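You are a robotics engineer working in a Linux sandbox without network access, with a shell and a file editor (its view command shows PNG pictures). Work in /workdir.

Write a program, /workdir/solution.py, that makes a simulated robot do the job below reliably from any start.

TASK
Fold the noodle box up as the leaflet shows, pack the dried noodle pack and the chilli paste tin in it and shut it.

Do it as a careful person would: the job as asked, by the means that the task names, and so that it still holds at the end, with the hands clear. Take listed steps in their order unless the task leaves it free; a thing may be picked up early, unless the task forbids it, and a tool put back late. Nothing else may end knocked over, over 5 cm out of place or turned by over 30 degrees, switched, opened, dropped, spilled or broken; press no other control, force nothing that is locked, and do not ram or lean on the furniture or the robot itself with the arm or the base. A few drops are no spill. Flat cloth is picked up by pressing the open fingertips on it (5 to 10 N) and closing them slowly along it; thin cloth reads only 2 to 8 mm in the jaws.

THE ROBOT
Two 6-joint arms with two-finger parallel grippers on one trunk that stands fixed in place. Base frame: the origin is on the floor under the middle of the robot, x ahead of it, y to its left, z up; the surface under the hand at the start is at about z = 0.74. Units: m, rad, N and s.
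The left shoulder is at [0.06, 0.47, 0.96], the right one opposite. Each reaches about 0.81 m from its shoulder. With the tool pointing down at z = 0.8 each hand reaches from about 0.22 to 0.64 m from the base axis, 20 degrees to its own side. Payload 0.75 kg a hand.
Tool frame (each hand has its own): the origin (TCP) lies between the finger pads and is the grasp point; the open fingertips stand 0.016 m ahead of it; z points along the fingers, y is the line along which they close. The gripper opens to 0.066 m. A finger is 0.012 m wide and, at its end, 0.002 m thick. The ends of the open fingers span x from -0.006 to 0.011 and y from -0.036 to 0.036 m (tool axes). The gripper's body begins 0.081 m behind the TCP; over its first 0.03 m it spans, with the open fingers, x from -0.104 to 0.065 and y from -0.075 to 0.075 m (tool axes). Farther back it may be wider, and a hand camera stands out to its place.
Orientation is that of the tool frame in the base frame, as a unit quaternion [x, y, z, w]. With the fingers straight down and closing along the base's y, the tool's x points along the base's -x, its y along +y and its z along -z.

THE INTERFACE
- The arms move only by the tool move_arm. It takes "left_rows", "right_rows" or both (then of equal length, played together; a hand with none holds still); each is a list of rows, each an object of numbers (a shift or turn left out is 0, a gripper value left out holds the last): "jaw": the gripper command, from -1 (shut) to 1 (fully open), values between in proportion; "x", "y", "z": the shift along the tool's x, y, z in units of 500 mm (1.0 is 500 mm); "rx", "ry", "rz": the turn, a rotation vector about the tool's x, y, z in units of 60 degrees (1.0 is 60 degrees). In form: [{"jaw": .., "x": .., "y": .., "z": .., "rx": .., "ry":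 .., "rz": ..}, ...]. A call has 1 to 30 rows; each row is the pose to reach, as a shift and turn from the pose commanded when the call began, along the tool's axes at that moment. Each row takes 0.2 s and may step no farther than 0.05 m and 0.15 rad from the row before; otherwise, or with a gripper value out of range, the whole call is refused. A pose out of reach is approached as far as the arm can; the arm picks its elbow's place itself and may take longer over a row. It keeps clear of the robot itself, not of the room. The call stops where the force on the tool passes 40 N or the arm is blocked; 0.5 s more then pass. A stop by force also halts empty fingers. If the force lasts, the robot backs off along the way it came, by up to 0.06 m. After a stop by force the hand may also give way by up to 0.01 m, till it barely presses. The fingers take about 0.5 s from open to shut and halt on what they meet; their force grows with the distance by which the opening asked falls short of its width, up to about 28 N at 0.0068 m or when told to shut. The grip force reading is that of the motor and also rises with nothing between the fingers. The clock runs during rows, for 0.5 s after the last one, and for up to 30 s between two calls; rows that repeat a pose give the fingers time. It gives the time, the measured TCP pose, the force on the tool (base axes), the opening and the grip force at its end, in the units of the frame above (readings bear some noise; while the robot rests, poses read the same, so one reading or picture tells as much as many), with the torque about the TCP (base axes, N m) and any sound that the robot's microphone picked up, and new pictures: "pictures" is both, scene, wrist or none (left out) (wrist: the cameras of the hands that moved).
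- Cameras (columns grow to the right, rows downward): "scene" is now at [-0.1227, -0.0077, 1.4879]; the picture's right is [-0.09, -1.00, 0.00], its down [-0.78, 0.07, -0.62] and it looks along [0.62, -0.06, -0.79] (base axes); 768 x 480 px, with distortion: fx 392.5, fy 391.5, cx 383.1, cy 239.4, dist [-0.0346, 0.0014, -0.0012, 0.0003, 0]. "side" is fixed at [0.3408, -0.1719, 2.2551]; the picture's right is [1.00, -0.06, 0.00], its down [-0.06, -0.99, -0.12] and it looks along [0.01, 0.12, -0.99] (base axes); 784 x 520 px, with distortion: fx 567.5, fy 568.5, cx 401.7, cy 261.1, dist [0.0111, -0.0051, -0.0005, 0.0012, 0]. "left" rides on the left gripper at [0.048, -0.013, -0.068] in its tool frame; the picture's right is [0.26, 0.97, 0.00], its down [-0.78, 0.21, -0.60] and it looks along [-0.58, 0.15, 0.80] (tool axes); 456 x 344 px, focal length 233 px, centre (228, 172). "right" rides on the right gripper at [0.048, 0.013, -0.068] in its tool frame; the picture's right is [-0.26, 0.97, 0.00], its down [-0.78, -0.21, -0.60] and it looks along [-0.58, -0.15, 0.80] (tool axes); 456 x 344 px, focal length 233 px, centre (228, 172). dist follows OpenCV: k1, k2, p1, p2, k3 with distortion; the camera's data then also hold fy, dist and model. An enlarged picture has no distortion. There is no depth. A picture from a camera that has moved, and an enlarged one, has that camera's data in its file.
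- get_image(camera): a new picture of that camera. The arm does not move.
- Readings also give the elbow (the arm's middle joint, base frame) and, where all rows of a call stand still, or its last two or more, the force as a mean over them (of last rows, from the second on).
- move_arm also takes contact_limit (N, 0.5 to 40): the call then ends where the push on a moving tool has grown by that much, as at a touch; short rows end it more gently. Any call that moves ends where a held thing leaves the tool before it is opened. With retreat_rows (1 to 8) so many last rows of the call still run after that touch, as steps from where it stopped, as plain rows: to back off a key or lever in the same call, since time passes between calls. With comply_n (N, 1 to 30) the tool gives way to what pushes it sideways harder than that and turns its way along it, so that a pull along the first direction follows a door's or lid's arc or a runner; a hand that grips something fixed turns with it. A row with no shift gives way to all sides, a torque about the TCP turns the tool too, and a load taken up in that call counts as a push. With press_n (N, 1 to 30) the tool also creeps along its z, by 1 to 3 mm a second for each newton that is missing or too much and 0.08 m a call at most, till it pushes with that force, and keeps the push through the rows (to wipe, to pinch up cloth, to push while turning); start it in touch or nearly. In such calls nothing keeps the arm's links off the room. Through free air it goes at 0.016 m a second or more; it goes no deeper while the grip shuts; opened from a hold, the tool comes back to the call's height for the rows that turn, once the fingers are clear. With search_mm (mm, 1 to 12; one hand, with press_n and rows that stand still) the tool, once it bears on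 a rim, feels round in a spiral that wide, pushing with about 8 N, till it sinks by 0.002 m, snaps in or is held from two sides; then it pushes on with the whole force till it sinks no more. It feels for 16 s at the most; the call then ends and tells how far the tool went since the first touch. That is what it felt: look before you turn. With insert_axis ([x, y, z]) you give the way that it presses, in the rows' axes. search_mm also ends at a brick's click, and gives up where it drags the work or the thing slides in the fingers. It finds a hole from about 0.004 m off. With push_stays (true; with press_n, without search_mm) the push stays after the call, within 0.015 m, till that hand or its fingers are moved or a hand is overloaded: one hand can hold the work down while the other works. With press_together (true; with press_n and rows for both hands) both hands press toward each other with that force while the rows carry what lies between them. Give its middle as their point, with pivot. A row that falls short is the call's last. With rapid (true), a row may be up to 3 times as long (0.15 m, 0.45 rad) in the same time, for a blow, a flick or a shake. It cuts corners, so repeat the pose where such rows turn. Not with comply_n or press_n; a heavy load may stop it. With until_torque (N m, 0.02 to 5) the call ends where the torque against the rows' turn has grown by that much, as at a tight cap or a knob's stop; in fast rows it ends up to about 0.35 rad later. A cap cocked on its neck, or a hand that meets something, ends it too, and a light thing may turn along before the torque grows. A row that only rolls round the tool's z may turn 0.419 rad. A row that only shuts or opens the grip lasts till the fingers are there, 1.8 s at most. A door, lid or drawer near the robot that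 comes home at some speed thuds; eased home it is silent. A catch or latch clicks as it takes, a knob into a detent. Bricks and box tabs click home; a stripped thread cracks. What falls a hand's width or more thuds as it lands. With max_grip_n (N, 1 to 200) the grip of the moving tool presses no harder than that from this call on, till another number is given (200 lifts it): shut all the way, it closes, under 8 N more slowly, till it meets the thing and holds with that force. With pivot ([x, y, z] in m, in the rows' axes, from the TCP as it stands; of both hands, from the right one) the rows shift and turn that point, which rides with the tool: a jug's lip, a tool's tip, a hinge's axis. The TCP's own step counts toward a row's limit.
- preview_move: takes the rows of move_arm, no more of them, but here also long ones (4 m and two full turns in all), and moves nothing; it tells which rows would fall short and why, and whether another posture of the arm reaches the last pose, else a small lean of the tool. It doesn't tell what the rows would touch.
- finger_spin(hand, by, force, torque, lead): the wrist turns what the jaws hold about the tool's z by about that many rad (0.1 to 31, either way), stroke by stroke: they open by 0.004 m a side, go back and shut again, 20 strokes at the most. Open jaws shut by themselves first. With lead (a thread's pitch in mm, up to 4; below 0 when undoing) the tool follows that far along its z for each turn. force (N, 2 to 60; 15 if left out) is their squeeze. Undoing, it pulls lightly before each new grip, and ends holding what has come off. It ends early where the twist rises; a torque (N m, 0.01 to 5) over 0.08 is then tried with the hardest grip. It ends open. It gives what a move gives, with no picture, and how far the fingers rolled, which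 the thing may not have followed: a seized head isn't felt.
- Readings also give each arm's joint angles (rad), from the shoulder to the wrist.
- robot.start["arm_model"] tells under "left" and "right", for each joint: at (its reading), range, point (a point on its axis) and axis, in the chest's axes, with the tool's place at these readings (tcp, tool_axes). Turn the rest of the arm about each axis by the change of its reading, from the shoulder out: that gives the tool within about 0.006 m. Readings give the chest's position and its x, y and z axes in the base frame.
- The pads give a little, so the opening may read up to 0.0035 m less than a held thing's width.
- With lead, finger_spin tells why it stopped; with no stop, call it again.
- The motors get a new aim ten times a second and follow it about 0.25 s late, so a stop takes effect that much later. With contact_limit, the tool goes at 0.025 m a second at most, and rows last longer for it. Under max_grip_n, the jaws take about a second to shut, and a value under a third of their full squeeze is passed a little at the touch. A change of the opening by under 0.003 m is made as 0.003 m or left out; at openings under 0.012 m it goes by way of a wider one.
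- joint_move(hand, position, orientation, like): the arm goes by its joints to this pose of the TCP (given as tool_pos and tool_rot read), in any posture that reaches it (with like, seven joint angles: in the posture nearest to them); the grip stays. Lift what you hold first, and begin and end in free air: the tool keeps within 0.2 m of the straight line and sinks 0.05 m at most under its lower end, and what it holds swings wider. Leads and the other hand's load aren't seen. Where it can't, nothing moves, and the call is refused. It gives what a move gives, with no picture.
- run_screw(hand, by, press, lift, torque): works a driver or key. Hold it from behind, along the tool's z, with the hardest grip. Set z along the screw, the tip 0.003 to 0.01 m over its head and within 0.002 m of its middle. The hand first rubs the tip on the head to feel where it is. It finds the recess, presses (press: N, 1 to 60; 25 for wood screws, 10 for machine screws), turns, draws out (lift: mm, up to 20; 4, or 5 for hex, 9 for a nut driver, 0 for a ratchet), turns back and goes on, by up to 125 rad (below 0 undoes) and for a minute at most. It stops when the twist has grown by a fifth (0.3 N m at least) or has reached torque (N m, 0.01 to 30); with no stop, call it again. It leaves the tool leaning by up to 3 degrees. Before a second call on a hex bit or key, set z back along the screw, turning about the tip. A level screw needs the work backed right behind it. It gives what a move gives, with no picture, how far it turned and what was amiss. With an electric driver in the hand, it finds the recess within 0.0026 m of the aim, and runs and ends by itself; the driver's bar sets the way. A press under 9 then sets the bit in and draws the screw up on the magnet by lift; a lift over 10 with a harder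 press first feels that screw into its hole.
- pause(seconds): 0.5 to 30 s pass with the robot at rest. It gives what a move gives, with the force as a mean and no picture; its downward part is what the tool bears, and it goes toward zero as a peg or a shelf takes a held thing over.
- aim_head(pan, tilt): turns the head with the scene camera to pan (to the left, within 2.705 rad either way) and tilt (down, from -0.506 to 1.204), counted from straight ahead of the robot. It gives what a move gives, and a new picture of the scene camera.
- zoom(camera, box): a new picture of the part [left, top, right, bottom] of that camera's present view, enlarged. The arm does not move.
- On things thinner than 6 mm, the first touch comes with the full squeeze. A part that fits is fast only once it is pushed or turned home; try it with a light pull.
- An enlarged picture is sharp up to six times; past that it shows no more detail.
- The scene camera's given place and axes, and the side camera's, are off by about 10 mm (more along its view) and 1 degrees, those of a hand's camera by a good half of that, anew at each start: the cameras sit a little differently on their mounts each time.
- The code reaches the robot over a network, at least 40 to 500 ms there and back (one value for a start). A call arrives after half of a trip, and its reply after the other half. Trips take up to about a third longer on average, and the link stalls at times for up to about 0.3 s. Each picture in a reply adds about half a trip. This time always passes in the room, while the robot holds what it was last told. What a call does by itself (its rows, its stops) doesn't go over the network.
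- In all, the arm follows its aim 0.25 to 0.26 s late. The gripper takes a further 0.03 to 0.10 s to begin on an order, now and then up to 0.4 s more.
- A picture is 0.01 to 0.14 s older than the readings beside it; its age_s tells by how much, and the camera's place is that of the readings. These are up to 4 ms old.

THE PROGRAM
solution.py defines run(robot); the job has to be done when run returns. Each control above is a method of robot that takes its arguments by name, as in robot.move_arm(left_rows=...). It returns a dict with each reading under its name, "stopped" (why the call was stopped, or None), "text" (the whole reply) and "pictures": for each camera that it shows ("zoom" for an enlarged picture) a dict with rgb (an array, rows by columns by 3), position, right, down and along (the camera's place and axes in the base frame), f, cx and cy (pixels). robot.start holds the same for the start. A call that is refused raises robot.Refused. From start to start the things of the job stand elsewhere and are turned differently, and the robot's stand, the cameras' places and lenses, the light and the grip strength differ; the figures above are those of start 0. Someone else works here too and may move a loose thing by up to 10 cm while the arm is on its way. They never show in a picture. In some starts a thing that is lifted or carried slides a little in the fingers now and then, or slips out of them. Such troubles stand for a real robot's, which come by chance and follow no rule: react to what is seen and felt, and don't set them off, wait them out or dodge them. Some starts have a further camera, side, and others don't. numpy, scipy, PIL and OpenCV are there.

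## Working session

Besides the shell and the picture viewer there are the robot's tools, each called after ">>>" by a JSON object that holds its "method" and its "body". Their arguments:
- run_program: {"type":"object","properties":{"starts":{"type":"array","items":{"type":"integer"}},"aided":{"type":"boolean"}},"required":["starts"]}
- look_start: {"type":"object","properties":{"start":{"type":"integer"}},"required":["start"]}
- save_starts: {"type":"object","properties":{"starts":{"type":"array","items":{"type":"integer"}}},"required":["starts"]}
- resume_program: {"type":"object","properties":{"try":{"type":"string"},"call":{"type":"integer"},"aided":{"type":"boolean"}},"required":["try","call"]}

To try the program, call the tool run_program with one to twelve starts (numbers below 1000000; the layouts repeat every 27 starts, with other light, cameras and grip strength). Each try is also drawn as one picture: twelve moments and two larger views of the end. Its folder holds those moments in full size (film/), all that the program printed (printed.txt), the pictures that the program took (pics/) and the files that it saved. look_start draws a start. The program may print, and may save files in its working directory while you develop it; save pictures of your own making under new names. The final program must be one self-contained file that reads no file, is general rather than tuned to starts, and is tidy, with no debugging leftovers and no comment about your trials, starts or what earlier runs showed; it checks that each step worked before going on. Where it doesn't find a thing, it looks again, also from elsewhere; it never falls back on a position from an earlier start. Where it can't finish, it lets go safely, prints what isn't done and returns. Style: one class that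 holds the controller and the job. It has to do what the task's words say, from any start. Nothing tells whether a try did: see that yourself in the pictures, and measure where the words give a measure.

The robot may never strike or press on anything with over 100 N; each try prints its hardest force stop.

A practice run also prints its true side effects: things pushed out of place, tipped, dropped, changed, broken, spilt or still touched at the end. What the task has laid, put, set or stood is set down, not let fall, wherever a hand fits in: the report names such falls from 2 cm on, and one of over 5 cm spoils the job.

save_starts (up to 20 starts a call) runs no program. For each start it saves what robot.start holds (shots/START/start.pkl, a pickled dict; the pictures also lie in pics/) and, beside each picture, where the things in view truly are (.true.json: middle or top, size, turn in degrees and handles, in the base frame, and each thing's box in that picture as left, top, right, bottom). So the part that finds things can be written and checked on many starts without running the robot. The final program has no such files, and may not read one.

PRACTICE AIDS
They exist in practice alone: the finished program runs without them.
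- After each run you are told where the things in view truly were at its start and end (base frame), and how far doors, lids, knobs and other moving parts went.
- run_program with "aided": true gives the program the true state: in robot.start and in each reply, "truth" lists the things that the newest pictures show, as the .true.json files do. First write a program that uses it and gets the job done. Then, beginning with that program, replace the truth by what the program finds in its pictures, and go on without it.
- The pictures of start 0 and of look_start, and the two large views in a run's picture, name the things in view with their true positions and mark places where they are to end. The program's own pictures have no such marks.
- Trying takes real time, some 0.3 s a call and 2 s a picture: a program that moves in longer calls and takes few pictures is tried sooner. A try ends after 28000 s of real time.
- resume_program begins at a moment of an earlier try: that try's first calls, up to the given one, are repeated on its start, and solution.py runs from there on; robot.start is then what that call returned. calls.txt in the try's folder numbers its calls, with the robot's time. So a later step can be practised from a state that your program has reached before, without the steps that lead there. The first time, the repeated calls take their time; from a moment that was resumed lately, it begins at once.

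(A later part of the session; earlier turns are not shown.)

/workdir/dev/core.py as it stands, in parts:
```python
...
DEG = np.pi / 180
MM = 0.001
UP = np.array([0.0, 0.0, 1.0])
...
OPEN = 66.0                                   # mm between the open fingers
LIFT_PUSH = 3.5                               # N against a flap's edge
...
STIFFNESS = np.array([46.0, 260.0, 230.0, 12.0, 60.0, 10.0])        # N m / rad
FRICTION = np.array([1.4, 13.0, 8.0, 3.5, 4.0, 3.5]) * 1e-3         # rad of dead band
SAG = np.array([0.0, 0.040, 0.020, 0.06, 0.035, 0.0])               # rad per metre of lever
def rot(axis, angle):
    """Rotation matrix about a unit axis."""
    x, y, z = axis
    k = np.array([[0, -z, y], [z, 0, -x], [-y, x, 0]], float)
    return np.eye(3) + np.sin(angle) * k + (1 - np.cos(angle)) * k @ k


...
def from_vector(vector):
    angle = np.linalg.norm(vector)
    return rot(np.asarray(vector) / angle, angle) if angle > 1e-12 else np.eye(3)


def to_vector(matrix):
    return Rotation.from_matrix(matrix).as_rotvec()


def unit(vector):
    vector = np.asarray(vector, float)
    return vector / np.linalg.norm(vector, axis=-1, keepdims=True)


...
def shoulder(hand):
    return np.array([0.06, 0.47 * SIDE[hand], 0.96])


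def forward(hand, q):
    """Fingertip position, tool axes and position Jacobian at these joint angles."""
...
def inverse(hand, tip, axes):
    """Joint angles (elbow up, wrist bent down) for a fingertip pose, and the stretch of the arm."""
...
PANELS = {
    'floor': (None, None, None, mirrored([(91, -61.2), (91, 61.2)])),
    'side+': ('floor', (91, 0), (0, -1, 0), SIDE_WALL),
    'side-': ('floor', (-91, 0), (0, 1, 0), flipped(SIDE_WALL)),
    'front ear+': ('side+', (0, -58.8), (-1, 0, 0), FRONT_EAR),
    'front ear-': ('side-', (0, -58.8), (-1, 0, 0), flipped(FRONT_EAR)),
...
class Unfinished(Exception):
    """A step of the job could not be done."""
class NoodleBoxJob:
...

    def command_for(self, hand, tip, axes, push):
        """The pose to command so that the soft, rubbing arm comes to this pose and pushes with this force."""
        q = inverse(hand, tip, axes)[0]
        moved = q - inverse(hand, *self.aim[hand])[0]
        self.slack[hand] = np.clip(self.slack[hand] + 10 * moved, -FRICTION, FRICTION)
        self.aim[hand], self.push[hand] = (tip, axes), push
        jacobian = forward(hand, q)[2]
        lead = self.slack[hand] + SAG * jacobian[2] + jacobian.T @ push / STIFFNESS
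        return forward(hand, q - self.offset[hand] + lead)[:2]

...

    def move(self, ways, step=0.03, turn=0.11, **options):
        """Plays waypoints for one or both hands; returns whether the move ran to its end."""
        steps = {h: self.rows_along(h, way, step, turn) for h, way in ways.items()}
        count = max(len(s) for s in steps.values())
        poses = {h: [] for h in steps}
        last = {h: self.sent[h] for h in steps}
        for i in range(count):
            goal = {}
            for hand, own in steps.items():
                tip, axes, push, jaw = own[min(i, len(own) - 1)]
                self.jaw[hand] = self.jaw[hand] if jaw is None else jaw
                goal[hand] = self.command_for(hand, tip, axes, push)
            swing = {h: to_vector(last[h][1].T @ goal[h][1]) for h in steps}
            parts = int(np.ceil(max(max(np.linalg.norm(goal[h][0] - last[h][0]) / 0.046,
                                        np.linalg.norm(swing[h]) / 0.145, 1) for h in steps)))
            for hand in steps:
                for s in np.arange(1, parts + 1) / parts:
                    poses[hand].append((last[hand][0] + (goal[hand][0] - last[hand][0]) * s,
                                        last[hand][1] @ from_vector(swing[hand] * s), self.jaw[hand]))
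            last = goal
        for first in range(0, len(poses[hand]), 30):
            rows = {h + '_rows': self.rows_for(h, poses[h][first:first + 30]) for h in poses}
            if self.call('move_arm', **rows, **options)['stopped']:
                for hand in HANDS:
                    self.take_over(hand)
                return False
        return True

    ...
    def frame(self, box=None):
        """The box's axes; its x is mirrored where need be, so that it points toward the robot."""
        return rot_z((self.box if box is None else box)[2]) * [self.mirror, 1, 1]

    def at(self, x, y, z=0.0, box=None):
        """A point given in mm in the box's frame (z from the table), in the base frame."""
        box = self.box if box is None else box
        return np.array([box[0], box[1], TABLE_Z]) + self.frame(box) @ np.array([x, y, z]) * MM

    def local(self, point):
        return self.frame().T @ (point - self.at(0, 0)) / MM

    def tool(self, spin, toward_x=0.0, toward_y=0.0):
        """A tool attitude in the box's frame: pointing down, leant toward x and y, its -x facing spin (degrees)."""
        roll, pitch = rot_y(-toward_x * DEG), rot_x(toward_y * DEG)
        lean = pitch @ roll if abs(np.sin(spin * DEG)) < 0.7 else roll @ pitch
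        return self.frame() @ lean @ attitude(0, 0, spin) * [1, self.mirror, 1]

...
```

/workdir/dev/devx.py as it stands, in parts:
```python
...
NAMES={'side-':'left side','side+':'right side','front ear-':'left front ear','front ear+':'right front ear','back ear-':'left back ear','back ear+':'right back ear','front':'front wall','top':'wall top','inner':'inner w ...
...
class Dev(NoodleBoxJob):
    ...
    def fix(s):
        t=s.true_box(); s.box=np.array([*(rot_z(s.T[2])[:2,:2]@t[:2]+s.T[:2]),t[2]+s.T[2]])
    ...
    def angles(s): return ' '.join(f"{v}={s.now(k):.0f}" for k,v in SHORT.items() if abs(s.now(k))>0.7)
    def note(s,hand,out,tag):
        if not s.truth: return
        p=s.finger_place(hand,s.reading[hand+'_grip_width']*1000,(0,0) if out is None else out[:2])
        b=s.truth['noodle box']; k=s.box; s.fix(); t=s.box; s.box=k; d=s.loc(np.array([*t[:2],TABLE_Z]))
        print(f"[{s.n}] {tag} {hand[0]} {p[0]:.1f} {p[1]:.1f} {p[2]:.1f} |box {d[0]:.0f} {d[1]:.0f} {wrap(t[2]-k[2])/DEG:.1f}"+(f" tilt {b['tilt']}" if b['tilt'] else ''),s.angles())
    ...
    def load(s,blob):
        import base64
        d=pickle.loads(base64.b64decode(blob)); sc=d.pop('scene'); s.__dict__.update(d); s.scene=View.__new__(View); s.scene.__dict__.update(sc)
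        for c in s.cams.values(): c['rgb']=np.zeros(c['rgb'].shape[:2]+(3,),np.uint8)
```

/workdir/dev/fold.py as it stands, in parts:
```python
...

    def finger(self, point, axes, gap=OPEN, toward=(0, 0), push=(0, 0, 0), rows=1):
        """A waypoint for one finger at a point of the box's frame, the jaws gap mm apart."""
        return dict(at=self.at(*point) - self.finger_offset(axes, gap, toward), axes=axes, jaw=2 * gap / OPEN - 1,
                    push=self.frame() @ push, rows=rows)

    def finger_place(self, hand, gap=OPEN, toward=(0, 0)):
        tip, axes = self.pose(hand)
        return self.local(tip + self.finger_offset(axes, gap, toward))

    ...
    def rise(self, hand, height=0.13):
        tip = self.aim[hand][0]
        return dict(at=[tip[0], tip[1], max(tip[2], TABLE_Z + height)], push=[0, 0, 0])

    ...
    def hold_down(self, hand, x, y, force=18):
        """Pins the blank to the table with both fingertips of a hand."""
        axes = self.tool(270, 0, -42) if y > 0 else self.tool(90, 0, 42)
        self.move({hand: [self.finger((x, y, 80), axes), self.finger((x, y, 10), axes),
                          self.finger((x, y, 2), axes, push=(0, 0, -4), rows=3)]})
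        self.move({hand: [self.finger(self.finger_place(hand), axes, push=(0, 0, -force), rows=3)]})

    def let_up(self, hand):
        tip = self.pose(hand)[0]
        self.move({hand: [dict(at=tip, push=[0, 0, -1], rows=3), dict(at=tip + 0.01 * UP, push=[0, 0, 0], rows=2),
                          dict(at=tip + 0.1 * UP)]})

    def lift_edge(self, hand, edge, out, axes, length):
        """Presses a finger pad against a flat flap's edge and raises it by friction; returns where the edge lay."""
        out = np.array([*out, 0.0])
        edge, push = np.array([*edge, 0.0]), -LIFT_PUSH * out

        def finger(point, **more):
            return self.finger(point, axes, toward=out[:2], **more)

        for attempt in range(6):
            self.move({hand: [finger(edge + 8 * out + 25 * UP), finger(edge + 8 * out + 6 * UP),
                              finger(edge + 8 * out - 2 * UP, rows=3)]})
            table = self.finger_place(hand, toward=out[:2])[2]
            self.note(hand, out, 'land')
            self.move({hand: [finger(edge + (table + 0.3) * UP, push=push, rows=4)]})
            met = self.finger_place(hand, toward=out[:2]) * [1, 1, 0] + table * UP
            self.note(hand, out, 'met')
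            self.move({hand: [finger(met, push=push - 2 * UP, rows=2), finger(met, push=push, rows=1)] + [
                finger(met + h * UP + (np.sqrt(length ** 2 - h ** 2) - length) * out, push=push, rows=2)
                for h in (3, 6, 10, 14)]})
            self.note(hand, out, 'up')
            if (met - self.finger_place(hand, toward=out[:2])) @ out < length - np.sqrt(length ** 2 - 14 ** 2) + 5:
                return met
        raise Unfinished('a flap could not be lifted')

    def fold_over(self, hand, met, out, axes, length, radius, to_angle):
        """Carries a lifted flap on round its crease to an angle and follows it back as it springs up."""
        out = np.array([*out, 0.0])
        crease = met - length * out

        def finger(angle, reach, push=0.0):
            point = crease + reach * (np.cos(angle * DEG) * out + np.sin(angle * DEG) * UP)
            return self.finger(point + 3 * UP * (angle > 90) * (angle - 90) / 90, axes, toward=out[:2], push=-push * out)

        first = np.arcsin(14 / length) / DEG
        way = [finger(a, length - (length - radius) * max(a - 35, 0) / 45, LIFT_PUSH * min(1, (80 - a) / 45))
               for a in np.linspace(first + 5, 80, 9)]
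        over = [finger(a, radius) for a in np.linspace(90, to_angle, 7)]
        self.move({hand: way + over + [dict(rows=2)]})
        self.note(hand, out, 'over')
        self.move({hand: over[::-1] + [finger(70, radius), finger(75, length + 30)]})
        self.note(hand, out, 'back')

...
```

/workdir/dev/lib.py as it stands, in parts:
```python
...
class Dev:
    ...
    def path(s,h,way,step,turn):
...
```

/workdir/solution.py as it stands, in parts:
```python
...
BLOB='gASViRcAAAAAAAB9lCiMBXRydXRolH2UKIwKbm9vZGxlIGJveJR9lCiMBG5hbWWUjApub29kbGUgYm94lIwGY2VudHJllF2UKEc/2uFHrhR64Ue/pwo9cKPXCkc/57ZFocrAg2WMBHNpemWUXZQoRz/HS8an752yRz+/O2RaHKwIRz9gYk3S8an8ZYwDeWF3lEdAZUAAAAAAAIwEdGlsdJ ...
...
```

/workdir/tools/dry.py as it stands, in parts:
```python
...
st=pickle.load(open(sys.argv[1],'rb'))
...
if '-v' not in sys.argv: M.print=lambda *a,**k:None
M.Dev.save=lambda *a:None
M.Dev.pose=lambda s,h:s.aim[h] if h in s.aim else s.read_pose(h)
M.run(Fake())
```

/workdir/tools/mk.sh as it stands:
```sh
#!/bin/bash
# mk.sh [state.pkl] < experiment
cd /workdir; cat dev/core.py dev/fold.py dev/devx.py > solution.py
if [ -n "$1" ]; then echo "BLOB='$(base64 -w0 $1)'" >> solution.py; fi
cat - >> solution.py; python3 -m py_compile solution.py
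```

>>> {"method": "resume_program", "body": {"try": "008_start6", "call": 11, "aided": true}}

```text
start 6: the program crashed; ended at 101 s after 32 calls; force stops 0; side effects: noodle box back is still touched; picture: runs/019_start6/film.png
truly, at the start (base frame, m): noodle box middle [0.42, -0.045, 0.741], turned 170.0 degrees; dried noodle pack middle [0.367, 0.402, 0.749], turned 80.0 degrees; noodle box inside top [0.419, -0.047, 0.742], turned 170.0 degrees; chilli paste tin middle [0.459, -0.44, 0.748], turned -48.0 degrees; noodle box right front ear middle [0.314, 0.061, 0.741], turned to -0.0 degrees (shut 90.0, open 0.0); noodle box lid middle [0.389, -0.226, 0.741], turned to 0.0 degrees (shut 90.0, open 0.0); noodle box front wall middle [0.435, 0.046, 0.741], turned to -0.0 degrees (shut 90.0, open 0.0); noodle box wall top middle [0.441, 0.081, 0.741], turned to -0.0 degrees (shut 90.0, open 0.0); noodle box inner wall middle [0.447, 0.115, 0.741], turned to -0.0 degrees (shut 90.0, open 0.0); noodle box right side middle [0.299, -0.024, 0.741], turned to 0.0 degrees (shut 90.0, open 0.0); noodle box lid tongue middle [0.377, -0.296, 0.741], turned to 0.0 degrees (shut 90.0, open 0.0); noodle box back wall middle [0.404, -0.137, 0.741], turned to -0.0 degrees (shut 90.0, open 0.0); noodle box right back ear middle [0.28, -0.097, 0.741], turned to 0.0 degrees (shut 90.0, open 0.0); noodle box left back ear middle [0.535, -0.14, 0.741], turned to 0.0 degrees (shut 90.0, open 0.0); noodle box left front ear middle [0.554, 0.02, 0.741], turned to -0.0 degrees (shut 90.0, open 0.0); noodle box left side middle [0.54, -0.065, 0.741], turned to 0.0 degrees (shut 90.0, open 0.0)
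truly, at the end (base frame, m): noodle box middle [0.421, 0.043, 0.741], turned 178.0 degrees; dried noodle pack middle [0.367, 0.402, 0.749], turned 80.0 degrees; noodle box inside top [0.421, 0.04, 0.742], turned 178.0 degrees; chilli paste tin middle [0.459, -0.44, 0.748], turned -48.0 degrees; noodle box back wall middle [0.417, -0.05, 0.741], turned to -0.0 degrees (shut 90.0, open 0.0); noodle box right side middle [0.299, 0.048, 0.741], turned to 0.1 degrees (shut 90.0, open 0.0); noodle box right front ear middle [0.303, 0.134, 0.741], turned to 0.1 degrees (shut 90.0, open 0.0); noodle box lid middle [0.413, -0.141, 0.741], turned to 0.1 degrees (shut 90.0, open 0.0); noodle box front wall middle [0.425, 0.135, 0.741], turned to -0.0 degrees (shut 90.0, open 0.0); noodle box right back ear middle [0.289, -0.026, 0.741], turned to 0.4 degrees (shut 90.0, open 0.0); noodle box left back ear middle [0.546, -0.037, 0.741], turned to 0.0 degrees (shut 90.0, open 0.0); noodle box wall top middle [0.426, 0.17, 0.741], turned to 0.2 degrees (shut 90.0, open 0.0); noodle box lid tongue middle [0.41, -0.211, 0.741], turned to 0.3 degrees (shut 90.0, open 0.0); noodle box left side middle [0.543, 0.038, 0.741], turned to 0.1 degrees (shut 90.0, open 0.0); noodle box inner wall middle [0.427, 0.205, 0.741], turned to -0.0 degrees (shut 90.0, open 0.0); noodle box left front ear middle [0.546, 0.124, 0.741], turned to 0.1 degrees (shut 90.0, open 0.0)
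truly, parts that move: noodle box right front ear turns from 90 (shut) to 0 (open) degrees: -0 at the start, -0 to 0.1 on the way, 0.1 at the end; noodle box lid turns from 90 (shut) to 0 (open) degrees: 0 at the start, 0 to 0.1 on the way, 0.1 at the end; noodle box front wall turns from 90 (shut) to 0 (open) degrees: -0 at the start, -0 to -0 on the way, -0 at the end; noodle box wall top turns from 90 (shut) to 0 (open) degrees: -0 at the start, -0 to 0.4 on the way, 0.2 at the end; noodle box inner wall turns from 90 (shut) to 0 (open) degrees: -0 at the start, -0 to -0 on the way, -0 at the end; noodle box right side turns from 90 (shut) to 0 (open) degrees: 0 at the start, 0 to 0.2 on the way, 0.1 at the end; noodle box lid tongue turns from 90 (shut) to 0 (open) degrees: 0 at the start, 0 to 0.3 on the way, 0.3 at the end; noodle box back wall turns from 90 (shut) to 0 (open) degrees: -0 at the start, -0.1 to 0.2 on the way, -0 at the end
drag [array([ 1.0888, -2.6723]), array([0.2066, 1.1741])]
[14] dragged |l 64.4 -118.8 103.2 e -0.9 -1.3 -0.3 F -0 1 -4 |r 22.0 168.5 99.1 e -0.8 -0.1 -2.4 F 0 -0 -5 |box -3 5 -1.2 
SAVED placed call 14
[17] hold |l -1.0 -199.6 117.8 e -1.0 0.4 -2.2 F 5 -3 0 |r 2.2 95.0 6.0 e 3.0 4.1 -0.0 F -5 -8 13 |box 3 4 0.6 
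[19] land l -164.7 -23.4 2.9 |box 3 5 0.8 
[20] met l -149.4 -23.3 3.0 |box 4 5 0.9 
[21] up l -145.0 -25.8 15.1 |box 7 4 1.6 S-=11
[22] over l -42.7 -25.6 14.1 |box 7 4 1.8 
[23] back l -110.8 -23.1 89.4 |box 7 4 1.8 
[26] land l 162.2 -25.7 2.0 |box 7 5 1.8 
[27] met l 136.5 -28.1 7.4 |box 5 6 0.9 
[28] up l 119.0 -34.2 17.7 |box 5 6 0.9 
[29] land l 161.1 -27.0 2.2 |box 5 6 0.9 
[30] met l 137.9 -30.4 6.4 |box 4 6 0.3 
[31] up l 121.1 -36.1 18.5 |box 4 6 0.3 
[32] land l 163.3 -25.9 2.0 |box 4 6 0.3 
[33] met l 136.9 -31.9 5.7 |box 2 8 -0.3 
[34] up l 119.4 -37.1 17.9 |box 2 8 -0.3 
[35] land l 163.6 -25.5 1.8 |box 2 8 -0.3 
[36] met l 136.1 -32.1 4.8 |box -0 9 -1.2 
[37] up l 119.3 -38.3 17.5 |box -0 9 -1.2 
[38] land l 163.0 -27.3 1.9 |box -0 9 -1.2 
[39] met l 137.1 -31.4 5.7 |box -0 9 -1.2 
[40] up l 119.3 -37.1 19.4 |box -0 9 -1.2 
[41] land l 163.0 -25.8 2.1 |box -0 9 -1.2 
[42] met l 136.7 -27.6 7.9 |box -0 9 -1.2 
[43] up l 120.2 -33.7 17.5 |box -0 9 -1.2 
Traceback (most recent call last):
  File "solution.py", line 688, in run
    s.raise_side(1); s.snap()
    ~~~~~~~~~~~~^^^
  File "solution.py", line 599, in raise_side
    met = self.lift_edge(hand, (153 * side, -25), (side, 0), axes, 62)
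  File "solution.py", line 575, in lift_edge
    raise Unfinished('a flap could not be lifted')
<run_path>.Unfinished: a flap could not be lifted
```

```bash
cd /workdir && cat > tmp/c.py <<'E'
import sys; sys.path.insert(0,'/workdir/dev')
exec(open('/workdir/dev/core.py').read()+open('/workdir/dev/fold.py').read())
np.set_printoptions(precision=2,suppress=True,linewidth=170)
s=NoodleBoxJob.__new__(NoodleBoxJob); s.box=np.array([0.42,0.06,np.pi]); s.mirror=1
for name,hand,p,ax,out in (('near','left',(153,-25,0),s.tool(90,-9,12),(1,0)),('far','left',(-153,-25,0),s.tool(90,9,36),(-1,0)),('front','left',(0,-192,0),s.tool(180,0,9),(0,-1)),('tongue','right',(0,268,0),s.tool(180,0,-9),(0,1))):
    w=s.finger(p,ax,toward=out); q,st=inverse(hand,w['at'],ax); J=forward(hand,q)[2]; B=s.frame()
    print(name,'q',q,'stretch',round(st,3)); C=B.T@J@np.diag(1/STIFFNESS)@J.T@B*1000; print(' C mm/N',C.ravel()); print(' K N/mm',np.linalg.inv(C).ravel())
    print(' J z row',J[2],' fric z mm',J[2]*FRICTION*1000); print(' dq per mm up',np.linalg.norm(1)*(inverse(hand,w['at']+UP*MM,ax)[0]-q)*1000,' per mm in',(inverse(hand,w['at']-B@[*out,0]*MM,ax)[0]-q)*1000)
E
python3 tmp/c.py
```

```text
near q [ 1.04  0.56  1.88 -0.06  0.45 -0.5 ] stretch 0.405
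 C mm/N [ 4.33  1.6  -0.55  1.6   2.73  0.88 -0.55  0.88  1.12]
 K N/mm [ 0.49 -0.49  0.62 -0.49  0.98 -1.    0.62 -1.    1.98]
 J z row [ 0.   -0.46 -0.25 -0.   -0.05 -0.  ]  fric z mm [ 0.   -5.95 -1.99 -0.02 -0.21 -0.  ]
 dq per mm up [ 0.   -2.49  0.05  0.3   2.44 -0.33]  per mm in [-2.12  1.09 -2.27  1.39  1.09 -3.33]
far q [ 0.48  1.12  0.84  0.71  1.1  -1.35] stretch 0.574
 C mm/N [ 4.53  4.05 -0.51  4.05  7.12  1.86 -0.51  1.86  2.92]
 K N/mm [ 0.83 -0.61  0.54 -0.61  0.62 -0.5   0.54 -0.5   0.76]
 J z row [ 0.   -0.61 -0.31  0.11  0.01  0.  ]  fric z mm [ 0.   -7.88 -2.48  0.4   0.02  0.  ]
 dq per mm up [ 0.   -2.07  0.67 -0.46  1.06  1.02]  per mm in [ 0.81 -4.41  9.12  1.59 -4.06 -2.81]
front q [0.54 0.59 1.8  0.21 0.69 0.38] stretch 0.422
 C mm/N [ 2.97  1.8  -0.61  1.8   4.53  0.63 -0.61  0.63  0.99]
 K N/mm [ 0.7  -0.37  0.67 -0.37  0.44 -0.51  0.67 -0.51  1.76]
 J z row [ 0.   -0.44 -0.22  0.02 -0.01  0.  ]  fric z mm [ 0.   -5.69 -1.77  0.07 -0.04  0.  ]
 dq per mm up [ 0.   -2.37  0.01 -0.61  2.31  0.79]  per mm in [ 2.03  1.16 -2.37 -0.5   0.89  2.55]
tongue q [0.62 0.64 1.68 0.19 0.73 0.49] stretch 0.447
 C mm/N [ 3.49 -2.26 -0.59 -2.26  4.66 -0.72 -0.59 -0.72  1.11]
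 K N/mm [0.66 0.41 0.61 0.41 0.5  0.54 0.61 0.54 1.58]
 J z row [ 0.   -0.46 -0.24  0.02 -0.01  0.  ]  fric z mm [ 0.   -6.04 -1.89  0.07 -0.05  0.  ]
 dq per mm up [ 0.   -2.25  0.01 -0.47  2.19  0.63]  per mm in [ 1.82  1.4  -2.86 -0.51  1.18  2.35]
```

```bash
cd /workdir && python3 - <<'E'
s=open('/workdir/dev/core.py').read()
old=s[s.index("    def command_for"):s.index("    def move(")]
new='''    def command_for(self, hand, tip, axes, push, ease=1.0):
        """The pose to command so that the soft, rubbing arm comes to this pose and pushes with this force.

        With ease below 1 a joint takes up only that share of its dead band in one row."""
        q = inverse(hand, tip, axes)[0]
        jacobian = forward(hand, q)[2]
        moved = 10 * (q - inverse(hand, *self.aim[hand])[0]) + 2 * jacobian.T @ (push - self.push[hand]) / STIFFNESS
        moved = np.clip(moved, -2 * ease * FRICTION, 2 * ease * FRICTION)
        self.slack[hand] = np.clip(self.slack[hand] + moved, -FRICTION, FRICTION)
        self.aim[hand], self.push[hand] = (tip, axes), push
        lead = self.slack[hand] + SAG * jacobian[2] + jacobian.T @ push / STIFFNESS
        return forward(hand, q - self.offset[hand] + lead)[:2]

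    def rows_along(self, hand, way, step, turn):
        """Splits waypoints (dicts of at, axes, jaw, push, rows, ease) into steps of one row each."""
        (tip, axes), push, steps = self.aim[hand], self.push[hand], []
        for point in way:
            to_tip, to_axes = np.array(point.get('at', tip), float), point.get('axes', axes)
            to_push = np.array(point.get('push', push), float)
            swing = to_vector(axes.T @ to_axes)
            count = int(np.ceil(max(np.linalg.norm(to_tip - tip) / step, np.linalg.norm(swing) / turn,
                                    point.get('rows', 1)) - 1e-6))
            for s in np.arange(1, count + 1) / count:
                steps.append((point.get('jaw'), tip + (to_tip - tip) * s, axes @ from_vector(swing * s),
                              push + (to_push - push) * s, point.get('ease', 1.0)))
            tip, axes, push = to_tip, to_axes, to_push
        return steps

'''
s=s.replace(old,new)
s=s.replace('''                tip, axes, push, jaw = own[min(i, len(own) - 1)]
                self.jaw[hand] = self.jaw[hand] if jaw is None else jaw
                goal[hand] = self.command_for(hand, tip, axes, push)''','''                jaw, *pose = own[min(i, len(own) - 1)]
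                self.jaw[hand] = self.jaw[hand] if jaw is None else jaw
                goal[hand] = self.command_for(hand, *pose)''')
open('/workdir/dev/core.py','w').write(s)
s=open('/workdir/dev/fold.py').read()
s=s.replace("push=(0, 0, 0), rows=1):","push=(0, 0, 0), **more):").replace("push=self.frame() @ push, rows=rows)","push=self.frame() @ push, **more)")
old=s[s.index("    def lift_edge"):s.index("    def fold_over")]
new='''    def touch_down(self, hand, finger, place, toward, gap=OPEN, start=4.0):
        """Lowers a finger in small steps till it stands on something; returns where it is."""
        self.move({hand: [finger(place + 16 * UP), finger(place + (start + 2) * UP, rows=2),
                          finger(place + start * UP, rows=2)]})
        last, height = self.finger_place(hand, gap, toward), start
        while last[2] > -4 and height > -9:
            height -= 1.2
            self.move({hand: [finger(place + height * UP)]})
            now = self.finger_place(hand, gap, toward)
            if last[2] - now[2] < 0.45 and now[2] < 5:
                return now, height
            last = now
        return last, height

    def lift_edge(self, hand, edge, out, axes, length, top=14):
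        """Presses a finger pad against a flat flap's edge and raises it by friction; returns where the edge lay."""
        edge, out = np.array([*edge, 0.0]), np.array([*out, 0.0])
        sweep = self.frame().T @ unit(np.cross(UP, self.at(*edge) - shoulder(hand)))
        sweep *= -np.sign(sweep @ out)
        push = LIFT_PUSH * sweep

        def finger(point, **more):
            return self.finger(point, axes, toward=out[:2], **more)

        start = 4.0
        for attempt in range(6):
            before = edge + 7 * sweep / (sweep @ out)
            landed, height = self.touch_down(hand, finger, before, out[:2], start=start)
            start = height + 2.4
            self.note(hand, out, 'land')
            self.move({hand: [finger(edge + height * UP, push=push, rows=4, ease=0)]})
            met = self.finger_place(hand, toward=out[:2]) * [1, 1, 0] + landed[2] * UP
            self.note(hand, out, 'met')
            self.move({hand: [finger(edge + (height + 2) * UP, push=push, rows=10, ease=0.1)] + [
                finger(edge + (height + h) * UP + (np.sqrt(length ** 2 - h ** 2) - length) * out, push=push, rows=2)
                for h in np.linspace(4, top, 4)]})
            self.note(hand, out, 'up')
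            if (edge - self.finger_place(hand, toward=out[:2])) @ out < length - np.sqrt(length ** 2 - top ** 2) + 7:
                return met
            self.move({hand: [finger(before + 20 * UP)]})
        raise Unfinished('a flap could not be lifted')

'''
s=s.replace(old,new)
open('/workdir/dev/fold.py','w').write(s)
s=open('/workdir/tools/dry.py').read()
s=s.replace("M.Dev.save=lambda *a:None","M.Dev.save=lambda *a:None\nM.Dev.fix=lambda *a:None")
open('/workdir/tools/dry.py','w').write(s)
s=open('/workdir/dev/devx.py').read()
s=s.replace("    def note(s,hand,out,tag):","""    def height(s,n):
        ang={k:s.now(k) for k in NAMES}; T={}
        for m,(par,pt,ax,_) in PANELS.items():
            if par is None: T[m]=(np.eye(3),np.zeros(3)); continue
            R=rot(ax,ang[m]*DEG); c=np.array([*pt,1.0]); Rp,tp=T[par]; T[m]=(Rp@R,Rp@(c-R@c)+tp)
        p={'side+':(153,0,0),'side-':(-153,0,0),'inner':(0,-191.7,0),'tongue':(0,268.3,0),'lid':(0,242.5,0)}[n]
        return T[n][0]@p+T[n][1]
    def note(s,hand,out,tag):""")
open('/workdir/dev/devx.py','w').write(s)
E
cat > tmp/e.py <<'E'
def run(robot):
    s=Dev(robot); s.load(BLOB); s.fix(); A,B=s.front_hand,s.back_hand
    def note(hand,out,tag):
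        p=s.finger_place(hand,66,out[:2]); k=s.box; s.fix(); e=s.at(*s.height(s.cur)); s.box=k; e=s.local(e)
        if tag=='land': s.z0=p[2]; print('\n   ',end='')
        print(f"{tag} d{(p-e)@out:.1f} l{np.cross(out,p)[2]:.1f} z{p[2]:.1f} h{e[2]:.1f}"+(f" OFF {p[2]-s.z0-e[2]:.1f} {s.angles()}" if tag=='up' else ''),end=' | ')
    s.note=note
    s.move({A:[dict(at=s.at(0,-200,120))]})
    s.hold_down(B,0,92); s.st('hold')
    def trials(hand,name,edge,out,ax,L,top=12):
        s.cur=name; print('\n',name,end='')
        s.move({hand:[s.rise(hand,0.06),s.finger((edge[0]+8*out[0],edge[1]+8*out[1],60),ax,toward=out)]})
        for k in range(3):
            s.fix()
            try: m=s.lift_edge(hand,edge,out,ax,L,top)
            except Unfinished: break
            s.move({hand:[s.finger((edge[0]+10*out[0],edge[1]+10*out[1],top),ax,toward=out,rows=3)]})
            if k==1:
                s.move({hand:[s.finger((edge[0]+10*out[0],edge[1]+10*out[1],25),ax,toward=out),s.finger((edge[0]-10*out[0],edge[1]-10*out[1],25),ax,toward=out),s.finger((edge[0]-10*out[0],edge[1]-10*out[1],0),ax,toward=out,rows=4),s.finger((edge[0]-10*out[0],edge[1]-10*out[1],25),ax,toward=out)]})
        print()
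    trials(A,'side-',(-153,-25),(-1,0),s.tool(90,9,36),62); s.st('')
    trials(A,'side+',(153,-25),(1,0),s.tool(90,-9,12),62); s.st('')
    trials(A,'inner',(0,-191.7),(0,-1),s.tool(180,0,9),62); s.st('')
    s.let_up(B); s.move({B:[dict(at=s.at(0,220,100))]}); s.move({A:[s.rise(A,0.06)]}); s.fix(); s.hold_down(A,0,-20); s.st('hold')
    trials(B,'tongue',(0,268.3),(0,1),s.tool(180,0,-9),26,8); s.st('')
E
tools/mk.sh runs/019_start6/state_placed.pkl < tmp/e.py; python3 tools/dry.py runs/019_start6/state_placed.pkl 2>&1 | tail -30
```

```text
!! 17 ['hold_down'] right table: 5 cam
!! 29 ['trials'] right table: 5 cam; left: stretch 0.593
!! 30 ['lift_edge', 'touch_down'] right table: 5 cam
!! 40 ['trials'] right table: 5 cam; left: stretch 0.593
!! 41 ['trials'] right table: 5 cam
!! 52 ['trials'] right table: 5 cam; left: stretch 0.593
!! 53 ['trials'] right table: 5 cam; left: stretch 0.592
!! 54 ['lift_edge', 'touch_down'] right table: 5 cam
```

>>> {"method": "resume_program", "body": {"try": "019_start6", "call": 14, "aided": true}}

```text
start 6: the program ran to its end; ended at 297 s after 162 calls; force stops 1, the hardest at 40 N; side effects: noodle box is still touched; picture: runs/020_start6/film.png
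truly, at the start (base frame, m): noodle box middle [0.42, -0.045, 0.741], turned 170.0 degrees; dried noodle pack middle [0.367, 0.402, 0.749], turned 80.0 degrees; noodle box inside top [0.419, -0.047, 0.742], turned 170.0 degrees; chilli paste tin middle [0.459, -0.44, 0.748], turned -48.0 degrees; noodle box right front ear middle [0.314, 0.061, 0.741], turned to -0.0 degrees (shut 90.0, open 0.0); noodle box lid middle [0.389, -0.226, 0.741], turned to 0.0 degrees (shut 90.0, open 0.0); noodle box front wall middle [0.435, 0.046, 0.741], turned to -0.0 degrees (shut 90.0, open 0.0); noodle box wall top middle [0.441, 0.081, 0.741], turned to -0.0 degrees (shut 90.0, open 0.0); noodle box inner wall middle [0.447, 0.115, 0.741], turned to -0.0 degrees (shut 90.0, open 0.0); noodle box right side middle [0.299, -0.024, 0.741], turned to 0.0 degrees (shut 90.0, open 0.0); noodle box lid tongue middle [0.377, -0.296, 0.741], turned to 0.0 degrees (shut 90.0, open 0.0); noodle box back wall middle [0.404, -0.137, 0.741], turned to -0.0 degrees (shut 90.0, open 0.0); noodle box right back ear middle [0.28, -0.097, 0.741], turned to 0.0 degrees (shut 90.0, open 0.0); noodle box left back ear middle [0.535, -0.14, 0.741], turned to 0.0 degrees (shut 90.0, open 0.0); noodle box left front ear middle [0.554, 0.02, 0.741], turned to -0.0 degrees (shut 90.0, open 0.0); noodle box left side middle [0.54, -0.065, 0.741], turned to 0.0 degrees (shut 90.0, open 0.0)
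truly, at the end (base frame, m): noodle box middle [0.413, 0.07, 0.741], turned 177.0 degrees; dried noodle pack middle [0.367, 0.402, 0.749], turned 80.0 degrees; noodle box inside top [0.413, 0.068, 0.742], turned 177.0 degrees; chilli paste tin middle [0.459, -0.44, 0.748], turned -48.0 degrees; noodle box lid tongue middle [0.401, -0.184, 0.741], turned to -1.3 degrees (shut 90.0, open 0.0); noodle box front wall middle [0.417, 0.163, 0.741], turned to 0.0 degrees (shut 90.0, open 0.0); noodle box lid middle [0.404, -0.114, 0.741], turned to 0.2 degrees (shut 90.0, open 0.0); noodle box back wall middle [0.408, -0.023, 0.741], turned to -0.0 degrees (shut 90.0, open 0.0); noodle box wall top middle [0.419, 0.198, 0.741], turned to 0.6 degrees (shut 90.0, open 0.0); noodle box left side middle [0.535, 0.065, 0.741], turned to 0.1 degrees (shut 90.0, open 0.0); noodle box right side middle [0.291, 0.076, 0.741], turned to 0.2 degrees (shut 90.0, open 0.0); noodle box left front ear middle [0.538, 0.151, 0.741], turned to 0.0 degrees (shut 90.0, open 0.0); noodle box right front ear middle [0.295, 0.162, 0.741], turned to 0.1 degrees (shut 90.0, open 0.0); noodle box left back ear middle [0.538, -0.01, 0.741], turned to 1.2 degrees (shut 90.0, open 0.0); noodle box inner wall middle [0.42, 0.232, 0.742], turned to 0.7 degrees (shut 90.0, open 0.0); noodle box right back ear middle [0.28, 0.002, 0.741], turned to 1.0 degrees (shut 90.0, open 0.0)
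truly, parts that move: noodle box right front ear turns from 90 (shut) to 0 (open) degrees: -0 at the start, -0 to 0.1 on the way, 0.1 at the end; noodle box lid turns from 90 (shut) to 0 (open) degrees: 0 at the start, 0 to 0.5 on the way, 0.2 at the end; noodle box front wall turns from 90 (shut) to 0 (open) degrees: -0 at the start, -0.1 to 2.2 on the way, 0 at the end; noodle box wall top turns from 90 (shut) to 0 (open) degrees: -0 at the start, -0 to 4.6 on the way, 0.6 at the end; noodle box inner wall turns from 90 (shut) to 0 (open) degrees: -0 at the start, -0 to 4.3 on the way, 0.7 at the end; noodle box right side turns from 90 (shut) to 0 (open) degrees: 0 at the start, 0 to 10 on the way, 0.2 at the end; noodle box lid tongue turns from 90 (shut) to 0 (open) degrees: 0 at the start, -8.4 to 0.3 on the way, -1.3 at the end; noodle box back wall turns from 90 (shut) to 0 (open) degrees: -0 at the start, -0.1 to 1 on the way, -0 at the end
6]  |l -133.2 -22.7 21.9 e -2.4 -1.3 1.5 F 14 -7 2 |r 0.8 92.3 5.5 e 5.2 2.2 -0.2 F -2 -4 29 |box 3 -0 0.9 B+=1

 side+
   land d6.8 l-20.3 z2.0 h0.1 | met d5.6 l-20.5 z2.0 h0.1 | up d-18.6 l-34.0 z12.4 h1.4 OFF 9.0 S+=1 B+=1 | 
   land d9.2 l-24.6 z2.1 h1.4 | met d8.7 l-24.2 z2.0 h1.4 | up d-1.5 l-32.3 z10.4 h9.7 OFF -1.4 S+=9 B+=1 | 
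   land d7.0 l-22.5 z1.9 h0.5 | met d6.7 l-22.3 z2.0 h0.5 | up d-1.4 l-28.6 z12.1 h10.8 OFF -0.6 S+=10 B-=1 B+=1 | 
   land d7.6 l-22.4 z2.1 h0.1 | met d7.7 l-22.4 z2.0 h0.1 | up d-1.9 l-31.2 z11.5 h9.4 OFF 0.0 S+=9 B-=1 B+=1 | 
[92]  |l 128.9 -22.1 17.3 e -1.7 -2.1 -1.0 F -3 7 -4 |r -0.2 92.9 5.5 e 3.3 3.8 -0.2 F -1 -1 29 |box -0 1 0.0 B-=1 B+=1

 inner
   land d8.5 l-4.1 z1.8 h0.2 | met d7.6 l-4.3 z2.2 h0.2 | up d-2.2 l4.1 z10.7 h8.5 OFF 0.4 B-=1 B+=1 FW=2 WT=2 IW=2 | 
   land d7.6 l-4.2 z1.9 h3.0 | met d5.8 l-3.7 z2.1 h3.0 | up d-2.9 l3.1 z12.7 h14.3 OFF -3.5 B-=1 B+=1 FW=2 WT=5 IW=4 | 
   land d11.0 l-1.8 z2.0 h0.0 | met d9.7 l-1.6 z1.9 h0.0 | up d-18.0 l10.3 z15.4 h1.9 OFF 11.5 B-=1 B+=1 | 
   land d10.1 l-3.4 z1.9 h1.9 | met d9.7 l-3.9 z1.9 h1.9 | up d-2.3 l5.5 z11.4 h11.8 OFF -2.2 B-=1 B+=1 FW=2 WT=3 IW=3 | 
[119]  |l 0.2 -171.1 17.3 e 0.2 -2.0 0.2 F -8 5 -4 |r -0.4 93.3 5.7 e 3.1 5.2 -0.0 F -1 -1 30 |box 1 1 0.3 B-=1 B+=1 WT=1 IW=1
[124] hold |l 1.0 -19.6 8.0 e 1.9 -3.0 -0.0 F -10 11 21 |r 3.2 219.2 100.5 e 1.8 0.2 0.5 F -4 -3 -2 |box 1 -2 -0.6 B-=1 B+=1 WT=1 IW=1

 tongue
   land d8.7 l4.2 z0.4 h0.7 | met d9.3 l4.8 z0.3 h0.7 |    TXT 132 stopped in row 6 (left hand): the force on the tool passed its limit at 40 N (the readings are from after the stop); the commanded pose is now the measured one
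up d1.0 l-2.5 z0.3 h0.3 OFF -0.5 B-=1 B+=1 IW=1 BW=1 TG=-8 | 
   land d4.5 l8.3 z0.4 h0.2 | met d0.8 l6.3 z0.1 h0.3 | up d-3.3 l-7.1 z6.7 h1.2 OFF 5.1 B-=1 B+=1 IW=1 | 
   land d22.5 l7.9 z0.5 h1.2 | met d22.8 l8.2 z0.3 h1.2 | up d-2.4 l-7.9 z6.5 h1.0 OFF 5.1 B-=1 B+=1 IW=1 | 
   land d24.0 l8.6 z0.3 h0.7 | met d24.0 l9.1 z0.3 h0.7 | up d-1.1 l-8.0 z6.9 h0.6 OFF 6.0 B-=1 B+=1 | 
   land d25.2 l9.3 z0.5 h0.6 | met d24.7 l9.5 z0.3 h0.6 | up d-0.8 l-7.5 z8.4 h0.6 OFF 7.4 B-=1 B+=1 | 
   land d24.6 l10.2 z0.3 h0.6 | met d24.7 l10.4 z0.1 h0.6 | up d-0.6 l-7.7 z7.5 h0.1 OFF 7.2 B-=1 B+=1 TG=-1 | 
   land d26.7 l8.2 z0.4 h0.1 | met d26.5 l8.7 z0.3 h0.1 | up d-0.7 l-7.0 z9.3 h-0.1 OFF 8.9 B-=1 B+=1 TG=-1 | 
[176]  |l -1.2 -18.5 8.5 e -1.1 -0.2 0.6 F 1 -0 1 |r -10.7 243.8 31.1 e -6.0 1.1 5.9 F -6 -5 -5 |box 1 -19 -2.3 B-=1 B+=1 TG=-1
```

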